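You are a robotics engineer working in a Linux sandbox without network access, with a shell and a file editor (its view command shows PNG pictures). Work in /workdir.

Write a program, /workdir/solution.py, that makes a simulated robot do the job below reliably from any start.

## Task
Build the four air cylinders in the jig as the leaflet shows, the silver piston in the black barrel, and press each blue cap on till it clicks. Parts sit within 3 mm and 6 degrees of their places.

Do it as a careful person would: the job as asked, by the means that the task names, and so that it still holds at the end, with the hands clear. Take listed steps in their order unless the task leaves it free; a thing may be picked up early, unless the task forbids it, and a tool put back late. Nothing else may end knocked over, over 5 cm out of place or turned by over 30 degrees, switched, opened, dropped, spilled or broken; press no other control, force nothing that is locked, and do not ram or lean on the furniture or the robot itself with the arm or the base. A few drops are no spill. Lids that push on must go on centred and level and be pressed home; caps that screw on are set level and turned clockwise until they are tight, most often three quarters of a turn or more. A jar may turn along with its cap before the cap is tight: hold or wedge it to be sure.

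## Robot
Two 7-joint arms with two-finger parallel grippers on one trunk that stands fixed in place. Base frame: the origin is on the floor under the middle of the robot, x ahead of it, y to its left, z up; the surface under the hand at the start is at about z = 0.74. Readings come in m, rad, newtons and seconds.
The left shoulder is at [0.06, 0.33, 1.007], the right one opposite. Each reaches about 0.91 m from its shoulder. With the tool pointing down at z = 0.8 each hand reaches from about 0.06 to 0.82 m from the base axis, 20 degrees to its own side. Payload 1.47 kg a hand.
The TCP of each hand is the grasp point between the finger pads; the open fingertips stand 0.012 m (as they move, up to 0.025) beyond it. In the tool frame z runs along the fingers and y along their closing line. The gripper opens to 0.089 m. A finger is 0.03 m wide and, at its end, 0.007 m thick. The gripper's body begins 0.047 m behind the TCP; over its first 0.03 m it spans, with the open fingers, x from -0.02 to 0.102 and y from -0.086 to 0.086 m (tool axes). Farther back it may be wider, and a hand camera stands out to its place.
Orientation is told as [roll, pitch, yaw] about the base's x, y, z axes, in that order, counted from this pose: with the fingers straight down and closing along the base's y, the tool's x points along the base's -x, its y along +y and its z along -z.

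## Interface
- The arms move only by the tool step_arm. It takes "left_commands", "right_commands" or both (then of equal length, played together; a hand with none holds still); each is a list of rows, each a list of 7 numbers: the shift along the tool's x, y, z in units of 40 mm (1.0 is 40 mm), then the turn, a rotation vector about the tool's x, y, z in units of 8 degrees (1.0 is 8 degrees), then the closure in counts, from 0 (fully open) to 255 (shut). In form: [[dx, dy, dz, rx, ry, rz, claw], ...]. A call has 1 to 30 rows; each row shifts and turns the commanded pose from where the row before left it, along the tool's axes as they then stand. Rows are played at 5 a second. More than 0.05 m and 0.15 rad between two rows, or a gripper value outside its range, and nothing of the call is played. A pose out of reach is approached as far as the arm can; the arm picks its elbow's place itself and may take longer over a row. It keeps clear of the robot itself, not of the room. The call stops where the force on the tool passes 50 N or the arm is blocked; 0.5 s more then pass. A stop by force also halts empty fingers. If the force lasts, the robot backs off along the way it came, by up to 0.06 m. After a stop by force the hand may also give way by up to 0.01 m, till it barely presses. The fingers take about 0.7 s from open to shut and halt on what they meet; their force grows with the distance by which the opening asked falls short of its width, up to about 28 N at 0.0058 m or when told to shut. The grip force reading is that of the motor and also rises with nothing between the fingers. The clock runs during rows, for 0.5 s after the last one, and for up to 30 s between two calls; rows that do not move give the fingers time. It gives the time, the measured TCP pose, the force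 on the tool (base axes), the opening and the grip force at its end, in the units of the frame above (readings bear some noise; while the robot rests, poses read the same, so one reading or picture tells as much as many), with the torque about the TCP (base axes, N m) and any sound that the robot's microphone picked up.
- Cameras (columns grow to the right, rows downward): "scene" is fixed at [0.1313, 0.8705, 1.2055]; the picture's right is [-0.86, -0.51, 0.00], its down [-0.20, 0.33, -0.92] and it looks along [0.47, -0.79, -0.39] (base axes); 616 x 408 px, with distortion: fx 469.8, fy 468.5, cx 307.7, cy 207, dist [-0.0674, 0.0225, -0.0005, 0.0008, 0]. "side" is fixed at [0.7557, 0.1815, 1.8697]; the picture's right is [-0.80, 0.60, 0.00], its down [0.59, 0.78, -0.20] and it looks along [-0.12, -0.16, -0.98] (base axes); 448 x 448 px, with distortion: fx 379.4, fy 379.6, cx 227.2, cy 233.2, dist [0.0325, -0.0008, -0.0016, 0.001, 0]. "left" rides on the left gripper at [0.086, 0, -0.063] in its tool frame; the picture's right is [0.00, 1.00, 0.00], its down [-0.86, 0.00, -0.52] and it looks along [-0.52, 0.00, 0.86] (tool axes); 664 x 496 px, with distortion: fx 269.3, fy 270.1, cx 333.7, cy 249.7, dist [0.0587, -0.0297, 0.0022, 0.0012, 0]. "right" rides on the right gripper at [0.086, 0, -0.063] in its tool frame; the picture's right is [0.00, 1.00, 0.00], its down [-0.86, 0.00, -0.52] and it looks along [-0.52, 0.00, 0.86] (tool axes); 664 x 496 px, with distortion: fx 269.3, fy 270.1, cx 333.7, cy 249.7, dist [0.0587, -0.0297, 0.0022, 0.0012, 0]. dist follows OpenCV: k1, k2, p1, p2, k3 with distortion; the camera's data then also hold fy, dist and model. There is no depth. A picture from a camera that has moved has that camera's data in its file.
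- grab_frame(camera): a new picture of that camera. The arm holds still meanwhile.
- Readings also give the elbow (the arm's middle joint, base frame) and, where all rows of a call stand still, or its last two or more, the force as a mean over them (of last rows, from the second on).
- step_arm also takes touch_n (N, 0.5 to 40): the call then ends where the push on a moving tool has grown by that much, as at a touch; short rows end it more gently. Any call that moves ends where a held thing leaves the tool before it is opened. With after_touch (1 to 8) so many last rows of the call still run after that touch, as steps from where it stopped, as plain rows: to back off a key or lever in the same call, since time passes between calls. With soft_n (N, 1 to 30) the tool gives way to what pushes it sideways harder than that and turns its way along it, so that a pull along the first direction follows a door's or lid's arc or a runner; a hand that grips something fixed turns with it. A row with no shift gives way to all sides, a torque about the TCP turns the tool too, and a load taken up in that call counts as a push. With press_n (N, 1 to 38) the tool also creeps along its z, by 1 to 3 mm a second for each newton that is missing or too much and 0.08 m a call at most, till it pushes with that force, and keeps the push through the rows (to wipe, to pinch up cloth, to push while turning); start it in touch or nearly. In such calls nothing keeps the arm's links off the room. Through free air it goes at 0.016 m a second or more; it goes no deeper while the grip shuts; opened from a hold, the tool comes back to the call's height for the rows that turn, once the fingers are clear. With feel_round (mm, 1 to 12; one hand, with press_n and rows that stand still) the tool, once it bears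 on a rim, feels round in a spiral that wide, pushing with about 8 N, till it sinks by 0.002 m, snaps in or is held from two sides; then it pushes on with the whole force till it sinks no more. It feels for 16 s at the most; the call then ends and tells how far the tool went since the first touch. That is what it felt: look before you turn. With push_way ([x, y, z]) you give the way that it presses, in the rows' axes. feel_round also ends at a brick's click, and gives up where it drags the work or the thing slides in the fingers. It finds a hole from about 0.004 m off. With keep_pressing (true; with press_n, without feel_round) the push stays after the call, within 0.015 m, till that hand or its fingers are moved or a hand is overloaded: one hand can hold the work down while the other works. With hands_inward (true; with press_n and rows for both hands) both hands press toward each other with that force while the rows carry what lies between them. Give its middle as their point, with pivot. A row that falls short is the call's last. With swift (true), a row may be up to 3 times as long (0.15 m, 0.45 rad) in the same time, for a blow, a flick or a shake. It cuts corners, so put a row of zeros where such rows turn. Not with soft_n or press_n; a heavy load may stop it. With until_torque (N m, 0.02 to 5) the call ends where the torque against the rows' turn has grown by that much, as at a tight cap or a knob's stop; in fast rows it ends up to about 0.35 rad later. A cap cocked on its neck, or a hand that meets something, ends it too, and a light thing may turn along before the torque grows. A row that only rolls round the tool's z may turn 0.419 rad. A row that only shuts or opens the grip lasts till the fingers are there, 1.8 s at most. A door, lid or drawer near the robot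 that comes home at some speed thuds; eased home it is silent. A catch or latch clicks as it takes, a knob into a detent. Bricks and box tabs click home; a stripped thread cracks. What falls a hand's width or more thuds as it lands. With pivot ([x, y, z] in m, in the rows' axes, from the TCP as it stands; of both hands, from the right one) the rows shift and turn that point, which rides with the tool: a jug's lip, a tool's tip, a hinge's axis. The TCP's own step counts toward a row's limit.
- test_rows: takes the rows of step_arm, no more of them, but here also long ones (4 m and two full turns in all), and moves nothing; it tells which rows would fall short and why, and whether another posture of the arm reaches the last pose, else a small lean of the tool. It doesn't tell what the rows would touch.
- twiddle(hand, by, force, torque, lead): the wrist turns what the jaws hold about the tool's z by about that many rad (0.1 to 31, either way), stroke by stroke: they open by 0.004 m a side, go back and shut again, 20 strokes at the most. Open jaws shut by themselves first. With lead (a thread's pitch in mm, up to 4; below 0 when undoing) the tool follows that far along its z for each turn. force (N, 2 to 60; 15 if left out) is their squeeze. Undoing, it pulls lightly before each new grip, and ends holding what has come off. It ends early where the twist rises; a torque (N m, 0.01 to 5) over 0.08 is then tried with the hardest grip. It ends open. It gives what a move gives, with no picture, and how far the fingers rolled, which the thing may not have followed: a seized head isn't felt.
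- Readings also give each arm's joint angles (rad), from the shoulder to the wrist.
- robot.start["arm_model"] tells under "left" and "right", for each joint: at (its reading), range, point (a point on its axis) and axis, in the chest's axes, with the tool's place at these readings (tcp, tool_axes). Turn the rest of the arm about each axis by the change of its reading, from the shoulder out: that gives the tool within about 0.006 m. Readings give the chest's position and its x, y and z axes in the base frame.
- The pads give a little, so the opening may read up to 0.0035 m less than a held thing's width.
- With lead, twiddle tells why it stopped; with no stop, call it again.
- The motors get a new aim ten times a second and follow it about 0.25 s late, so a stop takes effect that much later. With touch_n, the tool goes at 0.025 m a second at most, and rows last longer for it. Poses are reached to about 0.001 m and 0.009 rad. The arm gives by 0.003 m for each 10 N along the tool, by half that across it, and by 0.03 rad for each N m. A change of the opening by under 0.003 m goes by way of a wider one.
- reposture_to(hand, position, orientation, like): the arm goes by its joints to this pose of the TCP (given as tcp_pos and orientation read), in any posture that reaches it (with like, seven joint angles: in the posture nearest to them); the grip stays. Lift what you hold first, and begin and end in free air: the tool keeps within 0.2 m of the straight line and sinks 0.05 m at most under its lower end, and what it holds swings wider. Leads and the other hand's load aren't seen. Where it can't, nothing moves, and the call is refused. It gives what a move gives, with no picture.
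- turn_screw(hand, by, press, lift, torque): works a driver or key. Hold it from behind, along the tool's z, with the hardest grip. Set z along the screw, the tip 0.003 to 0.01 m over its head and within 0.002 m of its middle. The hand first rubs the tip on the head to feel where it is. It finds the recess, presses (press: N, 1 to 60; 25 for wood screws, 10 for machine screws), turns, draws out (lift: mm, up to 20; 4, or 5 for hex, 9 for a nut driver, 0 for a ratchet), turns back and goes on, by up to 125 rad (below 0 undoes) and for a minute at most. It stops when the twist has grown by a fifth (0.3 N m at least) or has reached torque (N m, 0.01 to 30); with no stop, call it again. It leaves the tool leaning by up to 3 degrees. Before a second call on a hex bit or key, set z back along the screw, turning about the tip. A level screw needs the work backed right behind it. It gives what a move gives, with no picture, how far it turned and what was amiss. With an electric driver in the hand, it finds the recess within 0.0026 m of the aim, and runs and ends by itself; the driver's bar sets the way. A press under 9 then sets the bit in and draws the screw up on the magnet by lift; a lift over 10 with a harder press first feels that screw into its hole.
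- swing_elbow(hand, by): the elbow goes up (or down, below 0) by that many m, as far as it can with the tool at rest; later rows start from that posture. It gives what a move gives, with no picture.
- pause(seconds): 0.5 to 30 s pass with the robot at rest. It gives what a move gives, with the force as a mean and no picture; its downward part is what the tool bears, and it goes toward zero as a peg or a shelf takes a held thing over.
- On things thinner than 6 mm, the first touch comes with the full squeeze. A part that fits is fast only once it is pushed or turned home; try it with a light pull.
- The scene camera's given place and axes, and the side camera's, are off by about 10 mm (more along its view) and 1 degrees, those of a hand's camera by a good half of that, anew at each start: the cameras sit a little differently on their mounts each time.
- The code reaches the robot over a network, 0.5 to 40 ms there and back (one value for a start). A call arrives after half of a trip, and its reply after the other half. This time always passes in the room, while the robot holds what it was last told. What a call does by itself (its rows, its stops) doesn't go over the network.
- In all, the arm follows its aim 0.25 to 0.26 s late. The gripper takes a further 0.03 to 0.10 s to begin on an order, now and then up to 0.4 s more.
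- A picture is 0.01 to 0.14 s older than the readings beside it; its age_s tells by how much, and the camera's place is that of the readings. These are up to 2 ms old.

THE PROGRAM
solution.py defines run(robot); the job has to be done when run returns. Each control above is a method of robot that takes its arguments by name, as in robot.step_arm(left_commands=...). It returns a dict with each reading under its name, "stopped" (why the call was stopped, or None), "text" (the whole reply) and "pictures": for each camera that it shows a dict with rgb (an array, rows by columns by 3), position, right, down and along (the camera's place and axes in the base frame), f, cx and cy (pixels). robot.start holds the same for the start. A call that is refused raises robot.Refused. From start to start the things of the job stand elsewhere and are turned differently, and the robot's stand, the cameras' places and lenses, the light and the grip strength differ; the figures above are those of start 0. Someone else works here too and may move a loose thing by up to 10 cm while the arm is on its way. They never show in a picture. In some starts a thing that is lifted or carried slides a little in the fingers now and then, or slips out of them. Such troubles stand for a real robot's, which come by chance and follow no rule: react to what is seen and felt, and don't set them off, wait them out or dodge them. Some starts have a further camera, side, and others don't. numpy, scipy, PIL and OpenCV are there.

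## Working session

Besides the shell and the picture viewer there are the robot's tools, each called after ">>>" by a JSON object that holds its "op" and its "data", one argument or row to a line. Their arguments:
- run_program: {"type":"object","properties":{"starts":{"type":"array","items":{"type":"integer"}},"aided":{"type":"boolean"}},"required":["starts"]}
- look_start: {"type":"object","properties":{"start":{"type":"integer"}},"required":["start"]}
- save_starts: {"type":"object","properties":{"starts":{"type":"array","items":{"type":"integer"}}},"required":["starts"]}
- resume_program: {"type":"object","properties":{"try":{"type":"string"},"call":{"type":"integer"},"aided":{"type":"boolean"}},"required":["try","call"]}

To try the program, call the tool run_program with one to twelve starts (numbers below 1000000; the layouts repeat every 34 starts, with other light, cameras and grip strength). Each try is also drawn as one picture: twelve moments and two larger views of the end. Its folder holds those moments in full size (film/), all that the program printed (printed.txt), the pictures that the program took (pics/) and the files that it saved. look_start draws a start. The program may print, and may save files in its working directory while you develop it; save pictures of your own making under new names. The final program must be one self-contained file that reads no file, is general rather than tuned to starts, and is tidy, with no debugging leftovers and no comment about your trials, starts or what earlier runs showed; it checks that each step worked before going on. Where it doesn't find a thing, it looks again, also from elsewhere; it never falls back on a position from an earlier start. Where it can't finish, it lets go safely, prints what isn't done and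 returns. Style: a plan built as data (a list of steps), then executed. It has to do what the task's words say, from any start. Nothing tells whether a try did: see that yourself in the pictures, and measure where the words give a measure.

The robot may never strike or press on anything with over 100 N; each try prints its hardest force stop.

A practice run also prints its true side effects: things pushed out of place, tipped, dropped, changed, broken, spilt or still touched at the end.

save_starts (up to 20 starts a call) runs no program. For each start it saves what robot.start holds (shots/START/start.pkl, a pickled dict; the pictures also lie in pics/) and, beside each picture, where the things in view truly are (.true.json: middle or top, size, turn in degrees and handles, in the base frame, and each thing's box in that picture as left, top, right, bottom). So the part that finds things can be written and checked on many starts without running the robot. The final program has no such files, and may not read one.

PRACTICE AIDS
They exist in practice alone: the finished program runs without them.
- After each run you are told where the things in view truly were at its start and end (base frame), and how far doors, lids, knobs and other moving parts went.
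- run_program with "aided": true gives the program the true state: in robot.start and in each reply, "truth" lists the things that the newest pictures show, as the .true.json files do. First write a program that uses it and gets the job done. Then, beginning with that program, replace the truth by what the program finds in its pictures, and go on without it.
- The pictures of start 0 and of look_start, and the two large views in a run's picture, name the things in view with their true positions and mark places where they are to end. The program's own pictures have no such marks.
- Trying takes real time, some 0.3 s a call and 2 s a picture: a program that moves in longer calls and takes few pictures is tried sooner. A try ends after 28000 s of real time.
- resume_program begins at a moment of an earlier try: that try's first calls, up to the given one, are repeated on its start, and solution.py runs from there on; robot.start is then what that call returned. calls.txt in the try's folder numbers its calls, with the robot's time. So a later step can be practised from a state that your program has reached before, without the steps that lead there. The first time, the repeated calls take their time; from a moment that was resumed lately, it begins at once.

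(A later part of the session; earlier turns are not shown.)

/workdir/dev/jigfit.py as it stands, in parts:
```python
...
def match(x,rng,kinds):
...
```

>>> {"op": "run_program", "data": {
  "starts": [21,26,27,31,2,3,4,5,6,7]
}}

```text
start 21: the program ran to its end; ended at 475 s after 290 calls; force stops 0; side effects: none; picture: runs/008_start21/film.png
truly, at the start (base frame, m): cylinder barrel middle [0.7, 0.176, 0.757], turned -66.0 degrees; piston rod middle [0.762, -0.115, 0.764], turned 130.0 degrees; return spring middle [0.369, 0.46, 0.75], turned -114.0 degrees; cylinder barrel middle [0.768, -0.289, 0.757], turned 69.0 degrees; piston rod middle [0.382, 0.384, 0.764], turned 38.0 degrees; return spring middle [0.719, 0.12, 0.75], turned 127.0 degrees; cylinder barrel middle [0.465, 0.201, 0.757], turned -12.0 degrees; piston rod middle [0.397, -0.025, 0.764], turned 6.0 degrees; return spring middle [0.431, 0.45, 0.75], turned -51.0 degrees; cylinder barrel middle [0.836, -0.106, 0.757], turned -29.0 degrees; piston rod middle [0.73, 0.251, 0.764], turned 99.0 degrees; return spring middle [0.646, -0.215, 0.754], turned 107.0 degrees; end cap middle [0.585, 0.313, 0.749], turned 5.0 degrees; end cap middle [0.684, 0.049, 0.746], turned 8.0 degrees; end cap middle [0.843, 0.456, 0.746], turned 67.0 degrees; end cap middle [0.527, -0.191, 0.75], turned -148.0 degrees
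truly, at the end (base frame, m): cylinder barrel middle [0.569, 0.249, 0.769], turned -110.0 degrees; piston rod middle [0.568, 0.051, 0.781], turned -155.0 degrees; return spring middle [0.369, 0.46, 0.75], turned -114.0 degrees; cylinder barrel middle [0.569, 0.183, 0.769], turned 144.0 degrees; piston rod middle [0.569, 0.182, 0.781], turned -8.0 degrees; return spring middle [0.569, 0.182, 0.773], turned 115.0 degrees; cylinder barrel middle [0.569, 0.117, 0.769], turned -27.0 degrees; piston rod middle [0.569, 0.116, 0.781], turned 20.0 degrees; return spring middle [0.568, 0.249, 0.773], turned -83.0 degrees; cylinder barrel middle [0.568, 0.051, 0.769], turned 16.0 degrees; piston rod middle [0.569, 0.248, 0.781], turned 76.0 degrees; return spring middle [0.568, 0.116, 0.773], turned 128.0 degrees; end cap middle [0.585, 0.313, 0.749], turned 5.0 degrees; end cap middle [0.684, 0.049, 0.746], turned 8.0 degrees; end cap middle [0.843, 0.456, 0.746], turned 67.0 degrees; end cap middle [0.527, -0.191, 0.75], turned -148.0 degrees
around
    views = [self.look_from(arm, at_height(place, TABLE + 0.14), rot) for rot in rots]
             ~~~~~~~~~~~~~~^^^^^^^^^^^^^^^^^^^^^^^^^^^^^^^^^^^^^^^^^^
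  File "solution.py", line 996, in look_from
    self.make_way(arm)
    ~~~~~~~~~~~~~^^^^^
  File "solution.py", line 984, in make_way
    self.travel(other, other.rest, other.usual_rot)
    ~~~~~~~~~~~^^^^^^^^^^^^^^^^^^^^^^^^^^^^^^^^^^^^
  File "solution.py", line 979, in travel
    raise Trouble(stopped)
<run_path>.Trouble: stopped in row 5 (right hand): the arm was blocked; the commanded pose is now the measured one

                                                                                                                                                                                                                                                                                                                                                                                                                                                                                                                                                                                                                                                                                                                                                                                                                                                                                                                                                                                                                                                                                                                                                                                                                                                                                                                                                                                                                                                                                                                                                                                                                                                                 in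 make_way
    self.travel(other, other.rest, other.usual_rot)
    ~~~~~~~~~~~^^^^^^^^^^^^^^^^^^^^^^^^^^^^^^^^^^^^
  File "solution.py", line 979, in travel
    raise Trouble(stopped)
<run_path>.Trouble: stopped in row 5 (right hand): the arm was blocked; the commanded pose is now the measured one
 290 475.2

start 26: the program ran to its end; ended at 950 s after 544 calls; force stops 0; side effects: none; picture: runs/008_start26/film.png
truly, at the start (base frame, m): cylinder barrel middle [0.568, 0.199, 0.761], turned 163.0 degrees; piston rod middle [0.74, -0.471, 0.768], turned 178.0 degrees; return spring middle [0.687, 0.055, 0.75], turned -54.0 degrees; cylinder barrel middle [0.736, -0.086, 0.757], turned 167.0 degrees; piston rod middle [0.43, 0.076, 0.764], turned 160.0 degrees; return spring middle [0.739, -0.32, 0.754], turned -91.0 degrees; cylinder barrel middle [0.733, -0.01, 0.757], turned -24.0 degrees; piston rod middle [0.391, -0.36, 0.764], turned 67.0 degrees; return spring middle [0.624, 0.317, 0.754], turned 140.0 degrees; cylinder barrel middle [0.426, -0.13, 0.757], turned 51.0 degrees; piston rod middle [0.642, 0.255, 0.768], turned 59.0 degrees; return spring middle [0.693, -0.475, 0.754], turned 44.0 degrees; end cap middle [0.636, 0.095, 0.746], turned -84.0 degrees; end cap middle [0.546, -0.219, 0.749], turned -67.0 degrees; end cap middle [0.561, 0.282, 0.75], turned -28.0 degrees; end cap middle [0.639, -0.386, 0.75], turned 67.0 degrees
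truly, at the end (base frame, m): cylinder barrel middle [0.569, 0.049, 0.769], turned 148.0 degrees; piston rod middle [0.569, -0.149, 0.781], turned -144.0 degrees; return spring middle [0.569, 0.049, 0.773], turned -65.0 degrees; cylinder barrel middle [0.569, -0.017, 0.769], turned -177.0 degrees; piston rod middle [0.57, 0.049, 0.781], turned 145.0 degrees; return spring middle [0.57, -0.016, 0.792], turned 0.0 degrees; cylinder barrel middle [0.569, -0.083, 0.769], turned 6.0 degrees; piston rod middle [0.569, -0.083, 0.781], turned 111.0 degrees; return spring middle [0.571, 0.049, 0.792], turned 110.0 degrees; cylinder barrel middle [0.569, -0.149, 0.769], turned 66.0 degrees; piston rod middle [0.569, -0.017, 0.781], turned 29.0 degrees; return spring middle [0.57, -0.018, 0.773], turned 53.0 degrees; end cap middle [0.369, 0.0, 0.746], turned 174.0 degrees; end cap middle [0.546, -0.219, 0.749], turned -67.0 degrees; end cap middle [0.428, -0.08, 0.746], turned -75.0 degrees; end cap middle [0.639, -0.386, 0.75], turned 67.0 degrees
lue cap blue [0.63 1.52 2.01] 1.11 [ 0.  -0.6  0. ] tilt 0.0 cost 0.5
  gripped [ 0.1 -0.8  0.2] 0.0388 [-0.1 -0.9  0.6]
  in hand 498 0 0.0388
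  down 500 True [ 0.5  0.4 18.6] [0.4 0.  0.1] 
  set down 504 [-0.2  0.1 -0.3]
 hover 510 left blue cap blue [0.45 1.28 1.74] 1.04 [0.  0.7 0. ] tilt 0.0 cost 0.5
  gripped [-0.3  1.1 -0.2] 0.0401 [0.3 0.3 0.8]
  in hand 517 0 0.0401
  down 519 True [ 1.  -0.7 18.7] [-0.6 -0.4  0.7] 
  set down 523 [0.4 0.9 0.1]
 hover 528 left blue cap blue [0.54 1.31 1.75] 1.07 [0.  0.3 0. ] tilt 0.0 cost 0.5
  gripped [ 0.5  0.3 -0.2] 0.0399 [0.2 0.1 0.6]
  in hand 535 0 0.0399
  down 537 True [ 0.6 -0.2 18.7] [-0.8 -0.4  0.9] 
  set down 541 [-0.5  0.5 -0.2]
blue cap in pocket 3 945.8
blue cap in pocket 4 945.8
Not done: spring in pocket 3; spring in pocket 4; blue cap in pocket 1; blue cap in pocket 2; blue cap in pocket 3; blue cap in pocket 4
                                                                                                                                                                                                                                                                                                                                                                                                                                                                                                                                                                                                                                                                                                                                                                                                                                                                                                                                                                                                                                                                                                                                                                                                                                                                                                                                                                                                                                                                                                                                                                                                                                                                  544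 949.5

start 27: the program ran to its end; ended at 495 s after 321 calls; force stops 0; side effects: none; picture: runs/008_start27/film.png
truly, at the start (base frame, m): cylinder barrel middle [0.415, 0.316, 0.757], turned 56.0 degrees; piston rod middle [0.689, -0.139, 0.764], turned -8.0 degrees; return spring middle [0.466, 0.137, 0.75], turned 33.0 degrees; cylinder barrel middle [0.63, -0.281, 0.761], turned 142.0 degrees; piston rod middle [0.66, 0.155, 0.764], turned 124.0 degrees; return spring middle [0.481, -0.48, 0.75], turned -129.0 degrees; cylinder barrel middle [0.762, 0.372, 0.757], turned -113.0 degrees; piston rod middle [0.45, -0.072, 0.764], turned -32.0 degrees; return spring middle [0.571, 0.169, 0.752], turned -88.0 degrees; cylinder barrel middle [0.695, -0.039, 0.757], turned -101.0 degrees; piston rod middle [0.455, 0.086, 0.764], turned 60.0 degrees; return spring middle [0.474, -0.26, 0.75], turned -124.0 degrees; end cap middle [0.706, 0.053, 0.746], turned 70.0 degrees; end cap middle [0.383, -0.33, 0.746], turned -61.0 degrees; end cap middle [0.577, 0.242, 0.75], turned -70.0 degrees; end cap middle [0.359, -0.249, 0.746], turned 38.0 degrees
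truly, at the end (base frame, m): cylinder barrel middle [0.568, 0.098, 0.769], turned 25.0 degrees; piston rod middle [0.568, -0.099, 0.781], turned 7.0 degrees; return spring middle [0.568, 0.096, 0.773], turned 16.0 degrees; cylinder barrel middle [0.569, 0.033, 0.769], turned 171.0 degrees; piston rod middle [0.568, 0.098, 0.781], turned 108.0 degrees; cylinder barrel middle [0.568, -0.032, 0.769], turned 149.0 degrees; piston rod middle [0.568, -0.032, 0.781], turned -33.0 degrees; return spring middle [0.57, -0.1, 0.773], turned -90.0 degrees; cylinder barrel middle [0.568, -0.1, 0.769], turned -82.0 degrees; piston rod middle [0.569, 0.033, 0.781], turned 60.0 degrees; end cap middle [0.568, -0.1, 0.79], turned 115.0 degrees; end cap middle [0.568, -0.032, 0.79], turned -31.0 degrees; end cap middle [0.568, 0.098, 0.79], turned -100.0 degrees; end cap middle [0.569, 0.033, 0.79], turned 53.0 degrees; kitting tray middle [0.618, 0.31, 0.746], turned -90.0 degrees; kitting tray middle [0.618, -0.31, 0.746], turned -90.0 degrees
.  -0.3 31. ]
blue cap in pocket 2 413.3
 hover 274 right blue cap blue [0.59 1.48 1.98] 1.12 [-0.3 -0.3  0. ] tilt 0.0 cost 0.4
  gripped [ 1.1 -0.5  0.2] 0.0394 [-0.6  0.1  0.4]
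  in hand 281 0 0.0394
  down 283 True [0.5 0.1 0. ] [ 0.1 -0.4 -0.1] snap
  seated 287 0.94 blue [ 0.4  0.  31. ]
blue cap in pocket 3 440.0
 hover 290 right blue cap blue [0.69 1.74 2.31] 1.14 [-0.3 -0.3  0. ] tilt 0.0 cost 0.4
  gripped [ 0.6  0.2 -0.3] 0.0401 [-0.2  0.2  0.4]
  in hand 297 0 0.0401
  down 299 True [0.8 0.1 0.1] [-0.5 -1.2  0.1] snap
  seated 303 0.95 blue [-0.3  0.7 31. ]
blue cap in pocket 4 463.5
 hover 307 left blue cap blue [0.61 1.57 2.1 ] 1.1 [-0.3  0.   0. ] tilt 0.0 cost 1.1
  gripped [-0.5 -0.1 -0.7] 0.0396 [ 0.1 -0.2 -0.4]
  in hand 314 0 0.0396
  down 316 True [ 0.3 -0.4 -0.2] [ 0.5 -0.5  0.5] snap
  seated 320 0.96 blue [ 0.3 -0.6 31. ]
All four cylinders are built.
                                                                                                                                                                                                                                                                                                                                                                                                                                                                                                                                                                                                                                                                                                                                                                                                                                                                                                                                                                                                                                                                                                                                                                                                                                                                                                                                                                                                                                                                                                                                                                                                                                                                  321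 494.6

start 31: the program ran to its end; ended at 832 s after 491 calls; force stops 0; side effects: none; picture: runs/008_start31/film.png
truly, at the start (base frame, m): cylinder barrel middle [0.731, 0.478, 0.757], turned 131.0 degrees; piston rod middle [0.635, -0.337, 0.768], turned 60.0 degrees; return spring middle [0.742, -0.058, 0.75], turned 52.0 degrees; cylinder barrel middle [0.486, -0.274, 0.757], turned 72.0 degrees; piston rod middle [0.776, 0.004, 0.764], turned 135.0 degrees; return spring middle [0.77, -0.386, 0.754], turned 17.0 degrees; cylinder barrel middle [0.599, 0.171, 0.76], turned 168.0 degrees; piston rod middle [0.431, -0.107, 0.764], turned -128.0 degrees; return spring middle [0.818, 0.369, 0.75], turned -50.0 degrees; cylinder barrel middle [0.742, -0.161, 0.757], turned -24.0 degrees; piston rod middle [0.4, 0.098, 0.764], turned -7.0 degrees; return spring middle [0.698, -0.309, 0.754], turned -49.0 degrees; end cap middle [0.678, 0.234, 0.75], turned 99.0 degrees; end cap middle [0.626, -0.484, 0.746], turned -155.0 degrees; end cap middle [0.576, 0.373, 0.75], turned -168.0 degrees; end cap middle [0.859, -0.431, 0.746], turned -117.0 degrees
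truly, at the end (base frame, m): cylinder barrel middle [0.619, -0.099, 0.769], turned 12.0 degrees; piston rod middle [0.619, 0.034, 0.781], turned 91.0 degrees; return spring middle [0.619, 0.036, 0.773], turned 82.0 degrees; cylinder barrel middle [0.619, 0.034, 0.769], turned 102.0 degrees; piston rod middle [0.618, -0.098, 0.781], turned 61.0 degrees; return spring middle [0.77, -0.386, 0.754], turned 17.0 degrees; cylinder barrel middle [0.619, -0.034, 0.769], turned 168.0 degrees; piston rod middle [0.62, -0.034, 0.781], turned -127.0 degrees; return spring middle [0.617, 0.097, 0.792], turned -156.0 degrees; cylinder barrel middle [0.619, 0.099, 0.769], turned 19.0 degrees; piston rod middle [0.618, 0.099, 0.781], turned -6.0 degrees; return spring middle [0.618, 0.098, 0.773], turned 26.0 degrees; end cap middle [0.619, 0.034, 0.79], turned -12.0 degrees; end cap middle [0.626, -0.484, 0.746], turned -155.0 degrees; end cap middle [0.576, 0.373, 0.75], turned -168.0 degrees; end cap middle [0.859, -0.431, 0.746], turned -117.0 degrees
78] 1.05 [ 0.  -0.4  0. ] tilt 0.0 cost 0.6
  gripped [0.4 0.  0.1] 0.0398 [-0.2  0.1  0. ]
  in hand 448 0 0.0398
  down 450 True [ 1.  -0.9 18.7] [-0.5  1.4  1. ] 
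  set down 454 [-1.3  1.  -0.4]
 hover 459 left blue cap blue [0.5  1.21 1.71] 1.07 [-0.3  0.   0. ] tilt 0.0 cost 0.7
  gripped [-0.2  0.8  0.8] 0.0396 [0.7 0.2 1.7]
  in hand 466 0 0.0396
  down 468 True [ 0.3  0.7 18.6] [0.7 0.  1. ] 
  set down 472 [-2.3 -0.1 -0.2]
blue cap in pocket 2 807.1
 hover 477 left blue cap blue [0.48 1.23 1.76] 1.06 [-0.3 -0.3  0. ] tilt 0.0 cost 0.4
  gripped [ 1.2 -1.2 -1.1] 0.0391 [-0.1 -0.6 -0.1]
  in hand 484 0 0.0391
  down 486 True [ 0.9 -1.1 -0.4] [ 0.2 -0.3 -0.1] snap
  seated 490 0.94 blue [ 0.7  1.  31. ]
blue cap in pocket 3 828.7
blue cap in pocket 4 828.7
Not done: spring in pocket 3; spring in pocket 4; blue cap in pocket 1; blue cap in pocket 3; blue cap in pocket 4
                                                                                                                                                                                                                                                                                                                                                                                                                                                                                                                                                                                                                                                                                                                                                                                                                                                                                                                                                                                                                                                                                                                                                                                                                                                                                                                                                                                                                                                                                                                                                                                                                                                                  491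 832.0

start 2: the program ran to its end; ended at 612 s after 366 calls; force stops 0; side effects: none; picture: runs/008_start2/film.png
truly, at the start (base frame, m): cylinder barrel middle [0.396, 0.181, 0.757], turned -69.0 degrees; piston rod middle [0.668, -0.238, 0.764], turned -139.0 degrees; return spring middle [0.645, -0.125, 0.75], turned 83.0 degrees; cylinder barrel middle [0.664, -0.58, 0.757], turned -87.0 degrees; piston rod middle [0.557, 0.25, 0.768], turned -99.0 degrees; return spring middle [0.458, -0.451, 0.75], turned 33.0 degrees; cylinder barrel middle [0.711, -0.005, 0.757], turned 96.0 degrees; piston rod middle [0.744, -0.211, 0.764], turned 66.0 degrees; return spring middle [0.85, 0.248, 0.75], turned -34.0 degrees; cylinder barrel middle [0.631, -0.413, 0.761], turned 141.0 degrees; piston rod middle [0.604, 0.144, 0.768], turned -55.0 degrees; return spring middle [0.764, -0.461, 0.75], turned -91.0 degrees; end cap middle [0.432, 0.069, 0.746], turned 13.0 degrees; end cap middle [0.414, -0.224, 0.746], turned 149.0 degrees; end cap middle [0.634, 0.393, 0.746], turned -13.0 degrees; end cap middle [0.546, -0.368, 0.75], turned 1.0 degrees
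truly, at the end (base frame, m): cylinder barrel middle [0.569, -0.001, 0.769], turned -83.0 degrees; piston rod middle [0.569, -0.066, 0.781], turned -110.0 degrees; return spring middle [0.57, -0.003, 0.773], turned 142.0 degrees; cylinder barrel middle [0.569, -0.067, 0.769], turned -27.0 degrees; piston rod middle [0.568, -0.2, 0.781], turned -158.0 degrees; return spring middle [0.57, -0.001, 0.792], turned 82.0 degrees; cylinder barrel middle [0.568, -0.134, 0.769], turned 155.0 degrees; piston rod middle [0.569, -0.134, 0.781], turned 81.0 degrees; return spring middle [0.569, -0.067, 0.773], turned -95.0 degrees; cylinder barrel middle [0.568, -0.2, 0.769], turned -174.0 degrees; piston rod middle [0.569, -0.001, 0.781], turned -70.0 degrees; return spring middle [0.764, -0.461, 0.75], turned -91.0 degrees; end cap middle [0.569, -0.067, 0.79], turned -2.0 degrees; end cap middle [0.414, -0.224, 0.746], turned 149.0 degrees; end cap middle [0.634, 0.393, 0.746], turned -13.0 degrees; end cap middle [0.546, -0.368, 0.75], turned 1.0 degrees
[ 0.9  0.5 20.9] [ 0.  -0.8  0.7] 
  set down 329 [-1.5 -0.9 -0.1]
spring in pocket 2 555.4
 hover 335 left silver spring silver [0.6  0.63 0.58] 1.32 [-0.7  1.3  0. ] tilt 0.0 cost 0.4
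  gripped [ 0.6 -1.4  0.6] 0.0165 [ 0.7  0.6 -0.2]
  in hand 342 0 0.0165
  down 344 False [0.6 0.6 0.1] [ 0.5  0.2 -0.2] 
  seated 348 1.79 black [0.  0.3 5. ]
spring in pocket 3 581.0
spring in pocket 4 581.0
blue cap in pocket 1 581.0
blue cap in pocket 2 581.0
 hover 352 right blue cap blue [0.81 1.38 1.76] 1.11 [ 0.  -0.6  0. ] tilt 0.0 cost 0.4
  gripped [-0.8 -0.7 -1.6] 0.0398 [0.4 0.5 0. ]
  in hand 359 0 0.0398
  down 361 True [0.9 0.1 0.1] [-0.4 -0.6 -0.3] snap
  seated 365 0.93 blue [ 0.  0. 31.]
blue cap in pocket 3 608.4
blue cap in pocket 4 608.4
Not done: spring in pocket 1; spring in pocket 3; spring in pocket 4; blue cap in pocket 1; blue cap in pocket 3; blue cap in pocket 4
                                                                                                                                                                                                                                                                                                                                                                                                                                                                                                                                                                                                                                                                                                                                                                                                                                                                                                                                                                                                                                                                                                                                                                                                                                                                                                                                                                                                                                                                                                                                                                                                                                                                  366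 611.5

start 3: the program ran to its end; ended at 712 s after 431 calls; force stops 0; side effects: none; picture: runs/008_start3/film.png
truly, at the start (base frame, m): cylinder barrel middle [0.715, 0.144, 0.757], turned -7.0 degrees; piston rod middle [0.771, -0.131, 0.764], turned 168.0 degrees; return spring middle [0.706, 0.049, 0.75], turned -176.0 degrees; cylinder barrel middle [0.498, -0.078, 0.757], turned 175.0 degrees; piston rod middle [0.451, 0.051, 0.764], turned 59.0 degrees; return spring middle [0.741, 0.004, 0.75], turned -10.0 degrees; cylinder barrel middle [0.609, 0.494, 0.757], turned -134.0 degrees; piston rod middle [0.717, -0.352, 0.768], turned -144.0 degrees; return spring middle [0.541, 0.136, 0.75], turned 164.0 degrees; cylinder barrel middle [0.606, -0.352, 0.761], turned -91.0 degrees; piston rod middle [0.483, 0.291, 0.764], turned -64.0 degrees; return spring middle [0.693, -0.018, 0.75], turned -49.0 degrees; end cap middle [0.891, 0.252, 0.746], turned -171.0 degrees; end cap middle [0.525, 0.064, 0.746], turned 174.0 degrees; end cap middle [0.86, 0.322, 0.746], turned 80.0 degrees; end cap middle [0.546, -0.239, 0.75], turned -107.0 degrees
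truly, at the end (base frame, m): cylinder barrel middle [0.619, 0.099, 0.769], turned -22.0 degrees; piston rod middle [0.62, -0.098, 0.781], turned -102.0 degrees; return spring middle [0.62, 0.098, 0.792], turned 169.0 degrees; cylinder barrel middle [0.619, 0.033, 0.769], turned 175.0 degrees; piston rod middle [0.619, 0.098, 0.781], turned 60.0 degrees; return spring middle [0.616, -0.034, 0.773], turned -67.0 degrees; cylinder barrel middle [0.618, -0.034, 0.769], turned -179.0 degrees; piston rod middle [0.618, -0.034, 0.781], turned -120.0 degrees; return spring middle [0.619, 0.1, 0.773], turned 86.0 degrees; cylinder barrel middle [0.619, -0.099, 0.769], turned -57.0 degrees; piston rod middle [0.619, 0.032, 0.781], turned -94.0 degrees; return spring middle [0.62, 0.032, 0.773], turned 15.0 degrees; end cap middle [0.891, 0.252, 0.746], turned -171.0 degrees; end cap middle [0.619, 0.033, 0.791], turned 169.0 degrees; end cap middle [0.86, 0.322, 0.746], turned 80.0 degrees; end cap middle [0.546, -0.239, 0.75], turned -107.0 degrees
gripped [1.3 1.2 1.1] 0.0388 [-0.1 -0.9  0.6]
  in hand 382 0 0.0388
  down 384 True [ 1.2 -0.  18.7] [-0.3  0.1  0.9] 
  set down 388 [ 2.6  1.9 -0.2]
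 hover 393 left blue cap blue [0.49 1.12 1.47] 1.08 [0.3 1.  0. ] tilt 0.0 cost 0.7
  gripped [-1.1 -0.5  1.1] 0.0388 [ 0.3 -0.9  0. ]
  in hand 400 0 0.0388
  down 402 True [ 0.7 -0.7 18.7] [ 0.2 -0.3  0.4] 
  set down 406 [0.  0.  0.1]
blue cap in pocket 2 678.9
 hover 411 left blue cap blue [0.43 1.02 1.36] 1.07 [-0.3  0.   0. ] tilt 0.0 cost 0.4
  gripped [-0.2 -1.4  3.8] 0.0382 [ 0.5 -0.1 -0.7]
  in hand 418 0 0.0382
  down 420 True [0.1 0.2 2.8] [-1.5  1.3  1.6] 
  seated 424 0.91 blue [ 1.3  0.6 31. ]
  press 428 8 [ 0.3 -0.5  2.1] [-0.4  0.4  1.5] snap
blue cap in pocket 3 708.4
blue cap in pocket 4 708.4
Not done: spring in pocket 3; spring in pocket 4; blue cap in pocket 1; blue cap in pocket 3; blue cap in pocket 4
                                                                                                                                                                                                                                                                                                                                                                                                                                                                                                                                                                                                                                                                                                                                                                                                                                                                                                                                                                                                                                                                                                                                                                                                                                                                                                                                                                                                                                                                                                                                                                                                                                                                  431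 711.9

start 4: the program ran to its end; ended at 646 s after 386 calls; force stops 0; side effects: none; picture: runs/008_start4/film.png
truly, at the start (base frame, m): cylinder barrel middle [0.588, 0.379, 0.757], turned -36.0 degrees; piston rod middle [0.4, -0.171, 0.764], turned -91.0 degrees; return spring middle [0.731, -0.048, 0.75], turned 34.0 degrees; cylinder barrel middle [0.552, -0.454, 0.761], turned 64.0 degrees; piston rod middle [0.801, 0.215, 0.764], turned 132.0 degrees; return spring middle [0.79, -0.362, 0.75], turned -54.0 degrees; cylinder barrel middle [0.686, 0.044, 0.757], turned 120.0 degrees; piston rod middle [0.865, -0.505, 0.764], turned 40.0 degrees; return spring middle [0.445, 0.084, 0.75], turned 76.0 degrees; cylinder barrel middle [0.505, -0.595, 0.757], turned 130.0 degrees; piston rod middle [0.544, 0.079, 0.764], turned -51.0 degrees; return spring middle [0.634, -0.107, 0.75], turned -99.0 degrees; end cap middle [0.61, 0.156, 0.75], turned -9.0 degrees; end cap middle [0.442, -0.039, 0.746], turned -50.0 degrees; end cap middle [0.66, -0.05, 0.746], turned 136.0 degrees; end cap middle [0.323, -0.414, 0.746], turned -159.0 degrees
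truly, at the end (base frame, m): cylinder barrel middle [0.568, -0.001, 0.769], turned -80.0 degrees; piston rod middle [0.569, -0.067, 0.781], turned -77.0 degrees; cylinder barrel middle [0.569, -0.067, 0.769], turned 109.0 degrees; piston rod middle [0.569, -0.2, 0.781], turned -123.0 degrees; return spring middle [0.57, -0.199, 0.773], turned 17.0 degrees; cylinder barrel middle [0.568, -0.134, 0.769], turned 105.0 degrees; piston rod middle [0.569, -0.134, 0.781], turned 146.0 degrees; cylinder barrel middle [0.569, -0.199, 0.769], turned -168.0 degrees; piston rod middle [0.569, -0.001, 0.781], turned -51.0 degrees; end cap middle [0.568, -0.134, 0.79], turned -24.0 degrees; end cap middle [0.568, -0.001, 0.79], turned -35.0 degrees; end cap middle [0.569, -0.067, 0.79], turned 165.0 degrees; end cap middle [0.569, -0.199, 0.79], turned -114.0 degrees; kitting tray middle [0.618, -0.41, 0.746], turned -90.0 degrees; kitting tray middle [0.618, 0.21, 0.746], turned -90.0 degrees
0.95 blue [ 0.   0.3 31. ]
blue cap in pocket 2 561.9
 hover 338 right blue cap blue [0.82 1.35 1.81] 1.1 [0. 0. 0.] tilt 0.0 cost 0.5
  gripped [1.7 0.6 0.9] 0.0388 [ 0.2 -0.8  0.3]
  in hand 345 0 0.0388
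  down 347 True [-0.4 -0.3  0.3] [-0.4 -1.1 -0.3] snap
  seated 351 0.9 blue [ 0.4 -0.3 31. ]
blue cap in pocket 3 588.4
 hover 355 left blue cap blue [0.52 1.23 1.74] 1.11 [-0.3  0.3  0. ] tilt 0.0 cost 0.4
  gripped [ 1.5 -0.1 -0.6] 0.0397 [0.1 0.1 0.3]
  in hand 362 0 0.0397
  down 364 True [-0.2  0.9  0.1] [-0.6  1.6 -0.7] snap
  seated 368 0.96 blue [ 0.3 -0.7 31. ]
blue cap in pocket 4 615.4
 hover 372 right blue cap blue [0.61 1.6  2.31] 1.13 [-0.3  0.   0. ] tilt 0.0 cost 0.4
  gripped [1.  0.6 0.1] 0.0395 [ 0.2 -0.4  0.1]
  in hand 379 0 0.0395
  down 381 True [-0.3 -0.7  0.4] [0.  0.2 0.4] snap
  seated 385 0.94 blue [ 1.3 -0.7 31. ]
All four cylinders are built.
                                                                                                                                                                                                                                                                                                                                                                                                                                                                                                                                                                                                                                                                                                                                                                                                                                                                                                                                                                                                                                                                                                                                                                                                                                                                                                                                                                                                                                                                                                                                                                                                                                                                  386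 645.9

start 5: the program ran to its end; ended at 853 s after 518 calls; force stops 0; side effects: none; picture: runs/008_start5/film.png
truly, at the start (base frame, m): cylinder barrel middle [0.641, 0.27, 0.761], turned 178.0 degrees; piston rod middle [0.459, -0.23, 0.764], turned 126.0 degrees; return spring middle [0.465, -0.134, 0.75], turned -159.0 degrees; cylinder barrel middle [0.587, -0.38, 0.761], turned 179.0 degrees; piston rod middle [0.67, -0.035, 0.764], turned 106.0 degrees; return spring middle [0.683, -0.091, 0.75], turned 147.0 degrees; cylinder barrel middle [0.688, 0.038, 0.757], turned 126.0 degrees; piston rod middle [0.334, -0.348, 0.764], turned -158.0 degrees; return spring middle [0.45, 0.352, 0.75], turned 137.0 degrees; cylinder barrel middle [0.627, -0.316, 0.761], turned 81.0 degrees; piston rod middle [0.548, 0.364, 0.764], turned -8.0 degrees; return spring middle [0.758, -0.554, 0.75], turned 98.0 degrees; end cap middle [0.723, 0.393, 0.746], turned -139.0 degrees; end cap middle [0.661, -0.197, 0.746], turned -58.0 degrees; end cap middle [0.451, 0.081, 0.746], turned 70.0 degrees; end cap middle [0.421, -0.552, 0.746], turned -117.0 degrees
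truly, at the end (base frame, m): cylinder barrel middle [0.568, -0.001, 0.769], turned 118.0 degrees; piston rod middle [0.569, -0.067, 0.781], turned 141.0 degrees; return spring middle [0.57, -0.066, 0.773], turned -145.0 degrees; cylinder barrel middle [0.569, -0.067, 0.769], turned -136.0 degrees; piston rod middle [0.568, -0.001, 0.781], turned 106.0 degrees; cylinder barrel middle [0.569, -0.133, 0.769], turned 108.0 degrees; piston rod middle [0.569, -0.133, 0.781], turned -129.0 degrees; return spring middle [0.57, -0.068, 0.792], turned 107.0 degrees; cylinder barrel middle [0.568, -0.199, 0.769], turned 80.0 degrees; piston rod middle [0.568, -0.198, 0.781], turned -64.0 degrees; return spring middle [0.571, -0.132, 0.773], turned -132.0 degrees; end cap middle [0.723, 0.393, 0.746], turned -139.0 degrees; end cap middle [0.569, -0.133, 0.79], turned -15.0 degrees; end cap middle [0.568, -0.001, 0.79], turned 77.0 degrees; end cap middle [0.421, -0.552, 0.746], turned -117.0 degrees; kitting tray middle [0.635, -0.407, 0.746], turned -90.0 degrees
460 True [ 0.7  0.4 18.6] [0.3 0.4 0.3] 
  set down 464 [ 1.3  0.6 -0.3]
blue cap in pocket 3 765.3
 hover 469 right blue cap blue [0.76 1.33 1.73] 1.09 [ 0.  -0.6  0. ] tilt 0.0 cost 0.4
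  gripped [ 1.6 -1.9  0.1] 0.0386 [-0.3 -1.1  0.7]
  in hand 476 0 0.0386
  down 478 True [ 0.4  0.2 19. ] [-0.7  0.4  0.1] 
  set down 482 [-0.1 -1.  -4.6]
 hover 488 left blue cap blue [0.43 1.11 1.54] 1.1 [0.3 1.  0. ] tilt 0.0 cost 0.4
  gripped [ 1.1 -2.3 -0.5] 0.0383 [-0.1 -0.4  0. ]
  in hand 495 4 0.0383
  set down 499 [-0.5  0.1 -2.5]
 hover 504 left blue cap blue [0.56 1.25 1.67] 1.1 [-0.3 -0.3  0. ] tilt 0.0 cost 0.5
  gripped [-1.3 -0.4 -0.3] 0.0388 [-0.5  0.4 -0.2]
  in hand 511 0 0.0388
  down 513 True [-0.8 -0.2 -0.3] [-0.1  0.  -0.5] snap
  seated 517 0.9 blue [ 0.6  0.3 31. ]
blue cap in pocket 4 849.1
Not done: spring in pocket 4; blue cap in pocket 2; blue cap in pocket 4
                                                                                                                                                                                                                                                                                                                                                                                                                                                                                                                                                                                                                                                                                                                                                                                                                                                                                                                                                                                                                                                                                                                                                                                                                                                                                                                                                                                                                                                                                                                                                                                                                                                                  518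 853.0

start 6: the program ran to its end; ended at 820 s after 482 calls; force stops 0; side effects: none; picture: runs/008_start6/film.png
truly, at the start (base frame, m): cylinder barrel middle [0.631, 0.349, 0.757], turned 94.0 degrees; piston rod middle [0.726, -0.151, 0.764], turned 51.0 degrees; return spring middle [0.484, -0.042, 0.75], turned 130.0 degrees; cylinder barrel middle [0.558, -0.503, 0.761], turned -161.0 degrees; piston rod middle [0.78, 0.286, 0.764], turned 119.0 degrees; return spring middle [0.636, 0.053, 0.75], turned -175.0 degrees; cylinder barrel middle [0.429, 0.187, 0.757], turned -88.0 degrees; piston rod middle [0.463, -0.126, 0.764], turned -96.0 degrees; return spring middle [0.743, -0.094, 0.75], turned 91.0 degrees; cylinder barrel middle [0.579, -0.409, 0.761], turned -47.0 degrees; piston rod middle [0.584, 0.125, 0.768], turned 80.0 degrees; return spring middle [0.85, -0.373, 0.75], turned -120.0 degrees; end cap middle [0.475, 0.049, 0.746], turned 102.0 degrees; end cap middle [0.67, -0.438, 0.75], turned -62.0 degrees; end cap middle [0.57, 0.193, 0.75], turned 92.0 degrees; end cap middle [0.699, -0.264, 0.746], turned -173.0 degrees
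truly, at the end (base frame, m): cylinder barrel middle [0.569, -0.199, 0.769], turned 64.0 degrees; piston rod middle [0.569, -0.066, 0.781], turned 65.0 degrees; return spring middle [0.571, 0.0, 0.792], turned -155.0 degrees; cylinder barrel middle [0.569, -0.067, 0.769], turned -116.0 degrees; piston rod middle [0.569, -0.199, 0.781], turned 13.0 degrees; return spring middle [0.569, 0.0, 0.773], turned -145.0 degrees; cylinder barrel middle [0.569, -0.134, 0.769], turned -103.0 degrees; piston rod middle [0.569, -0.135, 0.781], turned -82.0 degrees; return spring middle [0.568, -0.066, 0.773], turned 55.0 degrees; cylinder barrel middle [0.569, -0.001, 0.769], turned -2.0 degrees; piston rod middle [0.569, -0.001, 0.781], turned 65.0 degrees; return spring middle [0.57, -0.135, 0.773], turned -57.0 degrees; end cap middle [0.368, 0.02, 0.746], turned 89.0 degrees; end cap middle [0.67, -0.438, 0.75], turned -62.0 degrees; end cap middle [0.569, -0.067, 0.79], turned 89.0 degrees; end cap middle [0.569, -0.134, 0.79], turned -142.0 degrees
left blue cap blue [0.43 0.99 1.26] 1.09 [0. 0. 0.] tilt 0.0 cost 0.4
  gripped [-0.1  0.5 -0.1] 0.0388 [ 0.5 -0.4 -0.7]
  in hand 440 0 0.0388
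  down 442 True [ 0.9 -0.3 18.6] [-0.5 -0.3  1.5] 
  set down 446 [-0.5  0.5 -0.2]
blue cap in pocket 2 767.8
 hover 451 left blue cap blue [0.51 1.21 1.55] 1.09 [ 0.3 -0.3  0. ] tilt 0.0 cost 0.4
  gripped [-0.1  0.5  0.8] 0.0399 [ 0.4  0.1 -0.3]
  in hand 458 0 0.0399
  down 460 True [-0.4 -0.7  0.1] [0.5 0.2 1.2] snap
  seated 464 0.95 blue [ 0.3  0.3 31. ]
blue cap in pocket 3 790.3
 hover 468 right blue cap blue [0.58 1.31 1.64] 1.12 [-0.3  0.3  0. ] tilt 0.0 cost 0.4
  gripped [-0.6 -0.5  0.5] 0.0397 [-0.5 -0.1  0.2]
  in hand 475 0 0.0397
  down 477 True [0.3 1.1 0.4] [ 0.3  0.3 -1.2] snap
  seated 481 0.94 blue [ 0.3 -0.7 31. ]
blue cap in pocket 4 817.1
Not done: spring in pocket 4; blue cap in pocket 1; blue cap in pocket 4
                                                                                                                                                                                                                                                                                                                                                                                                                                                                                                                                                                                                                                                                                                                                                                                                                                                                                                                                                                                                                                                                                                                                                                                                                                                                                                                                                                                                                                                                                                                                                                                                                                                                  482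 820.1

start 7: the program ran to its end; ended at 750 s after 448 calls; force stops 0; side effects: none; picture: runs/008_start7/film.png
truly, at the start (base frame, m): cylinder barrel middle [0.336, 0.235, 0.757], turned 127.0 degrees; piston rod middle [0.779, -0.416, 0.764], turned -143.0 degrees; return spring middle [0.675, 0.299, 0.754], turned -89.0 degrees; cylinder barrel middle [0.437, -0.104, 0.757], turned 138.0 degrees; piston rod middle [0.649, 0.236, 0.768], turned -178.0 degrees; return spring middle [0.725, -0.069, 0.75], turned -151.0 degrees; cylinder barrel middle [0.849, 0.335, 0.757], turned -166.0 degrees; piston rod middle [0.717, -0.121, 0.764], turned -154.0 degrees; return spring middle [0.55, 0.289, 0.754], turned -115.0 degrees; cylinder barrel middle [0.362, -0.314, 0.757], turned 21.0 degrees; piston rod middle [0.596, 0.112, 0.764], turned -105.0 degrees; return spring middle [0.628, -0.295, 0.754], turned 76.0 degrees; end cap middle [0.681, 0.099, 0.746], turned -160.0 degrees; end cap middle [0.687, -0.548, 0.746], turned -178.0 degrees; end cap middle [0.632, 0.034, 0.746], turned -171.0 degrees; end cap middle [0.684, -0.414, 0.75], turned -153.0 degrees
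truly, at the end (base frame, m): cylinder barrel middle [0.568, 0.048, 0.769], turned 112.0 degrees; piston rod middle [0.569, -0.149, 0.781], turned -53.0 degrees; return spring middle [0.57, -0.019, 0.792], turned -120.0 degrees; cylinder barrel middle [0.569, -0.017, 0.769], turned 153.0 degrees; piston rod middle [0.569, -0.018, 0.781], turned 151.0 degrees; cylinder barrel middle [0.568, -0.083, 0.769], turned 134.0 degrees; piston rod middle [0.568, -0.083, 0.781], turned 161.0 degrees; return spring middle [0.568, 0.048, 0.773], turned -146.0 degrees; cylinder barrel middle [0.569, -0.149, 0.769], turned 52.0 degrees; piston rod middle [0.568, 0.048, 0.781], turned -120.0 degrees; return spring middle [0.57, -0.018, 0.773], turned 105.0 degrees; end cap middle [0.568, 0.048, 0.79], turned -175.0 degrees; end cap middle [0.687, -0.548, 0.746], turned -178.0 degrees; end cap middle [0.367, 0.001, 0.746], turned 90.0 degrees; end cap middle [0.684, -0.414, 0.75], turned -153.0 degrees; kitting tray middle [0.618, -0.36, 0.746], turned -90.0 degrees
 395 left blue cap blue [0.46 1.1  1.53] 1.05 [-0.3  0.   0. ] tilt 0.0 cost 0.5
  gripped [-0.9 -0.  -0.1] 0.039 [-0.3 -0.7  0.4]
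  in hand 402 0 0.039
  down 404 True [ 0.6 -0.  18.6] [ 0.  -0.6  1.1] 
  set down 408 [ 0.  -0.3 -0.4]
 hover 413 left blue cap blue [0.36 1.04 1.47] 1.07 [0.  0.3 0. ] tilt 0.0 cost 0.5
  gripped [-0.5 -0.1  1. ] 0.0384 [ 0.   0.6 -0.5]
  in hand 420 0 0.0384
  down 422 True [ 1.2 -0.8 18.9] [0.3 1.  1.3] 
  set down 426 [-0.3  0.2 -0.1]
 hover 432 right blue cap blue [0.46 1.13 1.56] 1.09 [-0.3 -0.3  0. ] tilt 0.0 cost 0.5
  gripped [-0.9 -0.8 -0.5] 0.0387 [-0.7  0.1 -0.5]
  in hand 439 0 0.0387
  down 441 True [ 0.2  0.4 18.5] [-0.9  0.1  0.7] 
  set down 445 [-1.1  1.  -0.1]
blue cap in pocket 3 746.5
blue cap in pocket 4 746.5
Not done: spring in pocket 3; spring in pocket 4; blue cap in pocket 2; blue cap in pocket 3; blue cap in pocket 4
                                                                                                                                                                                                                                                                                                                                                                                                                                                                                                                                                                                                                                                                                                                                                                                                                                                                                                                                                                                                                                                                                                                                                                                                                                                                                                                                                                                                                                                                                                                                                                                                                                                                  448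 749.9
```

```bash
cd /workdir/dev && cat > sm.py <<'E'
import sys,re,glob
# compact list of unusual events
for d in sorted(glob.glob(f'/workdir/runs/{int(sys.argv[1]):03d}_start*')):
    if len(sys.argv)>2 and d.split('start')[1] not in sys.argv[2:]: continue
    print('==',d.split('/')[-1]); step=''; nf=0; o=[]
    for l in open(d+'/printed.txt'):
        l=l.rstrip(); w=l.split()
        if not w: continue
        m=re.match(r'(.*) in pocket (\d) [\d.]+$',l)
        if m:
            if not step and nf!=16: o.append(f'survey {nf}')
            if o: print('  ',step,'|'.join(o)); o=[]
            step=m[1].split()[-1][:3]+m[2]; continue
        v=[float(x) for x in re.search(r'\[([^\]]*)\]',l)[1].split()] if w[0] in('gripped','down','set') and '[' in l else None
        if w[0]=='found' and not step: nf+=1; continue
        if w[0]=='calibrated' and float(w[2])>.85 or w[0]=='jig' and float(w[-1])>.85 or w[0]=='tray' and float(w[1])>.42: continue
        if w[0]=='hover':
            m=re.search(r'\] ([-\d.]+) \[(.*)\] tilt (\S+) cost (\S+)',l)
            if float(m[1])>.75 and max(abs(float(x)) for x in m[2].split())<2.5 and (w[3]==w[5] or w[4]=='spring') and float(m[4])<7: continue
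            l=f'hover {w[1]} {w[3]}>{w[5]} {m[1]} [{m[2]}] t{m[3]} c{m[4]}'
        if w[0]=='gripped' and max(map(abs,v))<2.3: continue
        if w[0]=='in' and int(w[3])<2: continue
        if w[0]=='down' and abs(v[2])<1.6 and (not step.startswith('cap') or 'snap' in l): continue
        if w[0]=='down': l=f'down {w[1]} {v[2]} {l.split("]")[-1]}'
        if w[0]=='set' and abs(v[2])<1.5: continue
        if w[0]=='seated' and float(w[2])>.75: continue
        if w[0]=='seated': l=' '.join(w[:3])
        if w[0]=='looked': l='LA '+w[2]
        if w[0]=='found': l=l[:l.rindex('[')]
        o.append(re.sub(r' +',' ',re.sub(r'^.* in pocket \d: ','! ',l))[:110].strip())
    print('  ',step,'|'.join(o)[:700])
E
python3 sm.py 8 | sed 's/down [0-9]* 18\.[0-9]|\?//g' | cut -c1-420
```

```text
== 008_start2
   spr1 seated 216 -0.96|seated 218 0.02|LA 224|! the fingers missed the black spring|at 231 [ 0.4567 -0.4507 0.7743] 0.0319|LA 240|found silver spring [ 0.4483 -0.377 0.74 ] 1.39|in hand 250 2 0.0168|seated 256 0.26|seated 258 0.42|LA 264|! there is no room to set the black spring down|at 271 [ 0.7645 -0.461 0.7692] 0.0171|LA 280|down 306 21.2|gripped [-0.6 -0.6 -2.5] 0.0171 [-0.2 -0.7 0.8]|down 325 20.9
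   cap4 Not done: spring in pocket 1; spring in pocket 3; spring in pocket 4; blue cap in pocket 1; blue cap in pocket|366 611.5
== 008_start21
   bar1 ! stopped in row 7 (left hand): the held thing left the tool; the commanded pose is now the measured one|at 47 [0.658 0.1852 0.8561] 0.0|LA 56|found red barrel [0.7025 0.1729 0.74 ] 1.09
   bar2 hover 90 silver>silver 0.71 [-0.3 0.6 0. ] t0.0 c0.4
   spr1 seated 245 0.47
   spr2 gripped [-0.4 2.5 1.9] 0.0168 [-0.3 -0.3 -0.1]Traceback (most recent call last):
  File "/workdir/dev/sm.py", line 22, in <module>
    if w[0]=='in' and int(w[3])<2: continue
                          ~^^^
IndexError: list index out of range
```

```bash
cd /workdir/dev && sed -i "s/        if not w: continue/        if not w: continue\n        if w[0]=='Traceback': o.append('TRACEBACK'); break/" sm.py && python3 sm.py 8 21 26 27 31 3 4 5 6 7| sed 's/down [0-9]* 18\.[0-9]|\?//g; s/the commanded pose[^|]*//g; s/Not done[^|]*//' | cut -c1-330
```

```text
== 008_start21
   bar1 ! stopped in row 7 (left hand): the held thing left the tool; |at 47 [0.658 0.1852 0.8561] 0.0|LA 56|found red barrel [0.7025 0.1729 0.74 ] 1.09
   bar2 hover 90 silver>silver 0.71 [-0.3 0.6 0. ] t0.0 c0.4
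   spr1 seated 245 0.47
   spr2 gripped [-0.4 2.5 1.9] 0.0168 [-0.3 -0.3 -0.1]
   spr3 seated 280 -1.07|seated 282 -1.62|LA 288|! stopped in row 17 (right hand): the arm was blocked; |at 289 [0.351 0.4208 0.9892] 0.0887|TRACEBACK
== 008_start26
   bar2 hover 59 silver>silver 0.11 [-6.6 4.2 0. ] t0.25 c1.4|! the silver barrel is not where it was seen|at 59 [ 0.7366 -0.0852 0.8435] 0.0889|LA 65|found silver barrel [ 0.6953 -0.1189 0.74 ] 0.83
   spr1 seated 211 0.48|seated 213 -1.01|LA 219|down 231 1.6|seated 235 0.75
   spr2 hover 239 silver>silver 0.7 [ 0. -0.3 0. ] t0.0 c3.1|in hand 246 4 0.0169|seated 252 -1.17|seated 254 -0.22|LA 260|down 272 1.9|seated 276 0.36
   cap1 ! stopped in row 11 (right hand): the held thing left the tool; |at 385 [ 0.4269 -0.0807 0.8441] 0.0|LA 394|found blue cap [ 0.4235 -0.0919 0.74 ] 1.06|
   cap2 
   cap4 |544 949.5
== 008_start27
   spr2 seated 204 0.13
   spr4 hover 226 silver>silver 0.63 [-0.4 0.3 0. ] t0.875 c6.0|hover 239 silver>black 1.03 [-2. -7.2 0. ] t0.0 c0.4|seated 252 0.23
   cap4 All four cylinders are built.|321 494.6
== 008_start3
   spr1 seated 202 0.01|seated 204 0.12|LA 210|down 222 1.7
   spr3 seated 273 0.53|seated 275 0.36|LA 281
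   cap1 gripped [-0.5 -0.4 -2.7] 0.0393 [ 0. -0.8 -0.3]|down 348 17.4|
   cap2 gripped [-0.2 -1.4 3.8] 0.0382 [ 0.5 -0.1 -0.7]|down 420 2.8|press 428 8 [ 0.3 -0.5 2.1] [-0.4 0.4 1.5] snap
   cap4 |431 711.9
== 008_start31
    survey 15
   bar1 ! the fingers missed the red barrel|at 46 [0.733 0.4768 0.7781] 0.0558|LA 55|found red barrel [0.7904 0.4912 0.74 ] 1.09
   bar2 gripped [-0.3 2.3 2.4] 0.0389 [ 0. -0.1 0.1]
   bar3 LA 110|lean black barrel 0.7 1.0 [-0.1 0.1 0.99]
   bar4 gripped [-1.1 -2.5 0.9] 0.0399 [-1.2 0.5 -0.8]
   pis3 gripped [-0.7 2.5 -1.4] 0.01 [ 0.3 0.2 -0.4]
   pis4 hover 223 black>black 0.75 [0.4 0.6 0. ] t0.5 c2.5|gripped [2.2 2.6 1. ] 0.0101 [ 0.3 0.5 -0.1]
   spr1 gripped [-0.9 -0.3 -2.5] 0.0168 [-0.7 0.3 -0.4]|seated 280 -1.11|seated 282 -0.07|LA 288|down 313 1.6
   cap1 gripped [0.3 0.2 3.8] 0.0396 [ 0. -0.7 -0.2]|
   cap4 |491 832.0
== 008_start4
   bar4 in hand 100 6 0.0394|set down 104 [-1.2 0.6 3.2]
   pis1 LA 129|lean black piston 0.79 0.79 [-0.02 0. 1. ]|gripped [ 0.8 -0.1 -2.6] 0.01 [-0.8 -0.1 1.3]
   pis3 down 188 2.5
   spr3 gripped [ 1.5 -2.1 -2.4] 0.0167 [-0.6 -0.3 0.7]
   spr4 set down 299 [-0.1 -0.7 -1.7]
   cap4 All four cylinders are built.|386 645.9
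== 008_start5
   bar1 in hand 49 11 0.039|set down 53 [-1.6 -1.6 5.5]|in hand 65 9 0.0391|set down 69 [-0.2 -1.1 4.9]
   bar4 LA 128|lean red barrel 1.12 1.12 [0. 0. 1.]
   pis4 set down 204 [0.8 0.6 2.2]
   spr1 seated 239 0.25|seated 241 0.75
   spr2 seated 258 -1.09|seated 260 0.59|LA 266|gripped [-1.5 2.4 1.3] 0.0177 [0.2 0.5 0.4]|down 278 1.9
   spr3 in hand 308 6 0.017|seated 314 -0.89
   cap2 down 345 19.1|! stopped in row 14 (left hand): the held thing left the tool; |at 360 [ 0.5664 -0.0645 0.8426] 0.0|seated 365 0.38|seated 367 0.43|LA 373|found blue cap [ 0.4666 -0.0263 0.74 ] 1.09|gripped [2.7 2.7 0.1] 0.0393 [0.5 0.4 0.3]|gripped [ 3.6 1. -0.1] 0.039 [ 0.2 0.9 -0.1]|
   cap3 down 478 19.0|set down 482 [-0.1 -1. -4.6]|gripped [ 1.1 -2.3 -0.5] 0.0383 [-0.1 -0.4 0. ]|in hand 495 4 0.0383|set down 499 [-0.5 0.1 -2.5]
   cap4 |518 853.0
== 008_start6
   bar3 ! the fingers missed the black barrel|at 80 [0.4289 0.187 0.7789] 0.0552|LA 89|found black barrel [0.3657 0.1943 0.74 ] 1.15
   spr1 seated 233 -1.65|seated 235 0.07|LA 241|down 254 1.9|seated 258 -0.22
   cap1 ! stopped in row 7 (right hand): the held thing left the tool; |at 385 [ 0.4582 -0.0644 0.8444] 0.0|LA 394|found blue cap [ 0.4252 -0.0785 0.74 ] 1.09|! stopped in row 12 (right hand): the held thing left the tool; |at 402 [ 0.5354 -0.0029 0.8453] 0.0002|LA 411|found blue cap [0.3909 0.0392 0.74 ] 1.03|
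   cap4 |482 820.1
== 008_start7
   bar2 gripped [ 0.1 -0.3 2.4] 0.04 [ 0.4 0.5 -0.1]
   pis1 LA 124|lean black piston 0.88 0.88 [0. 0. 1.]|hover 127 black>black 0.68 [0.3 0.3 0. ] t0.0 c0.4
   spr1 seated 219 0.32
   spr2 seated 238 -0.77|seated 240 0.35|LA 246
   spr3 seated 293 -0.08|seated 295 0.18|LA 301
   cap2 
   cap4 |448 749.9
```

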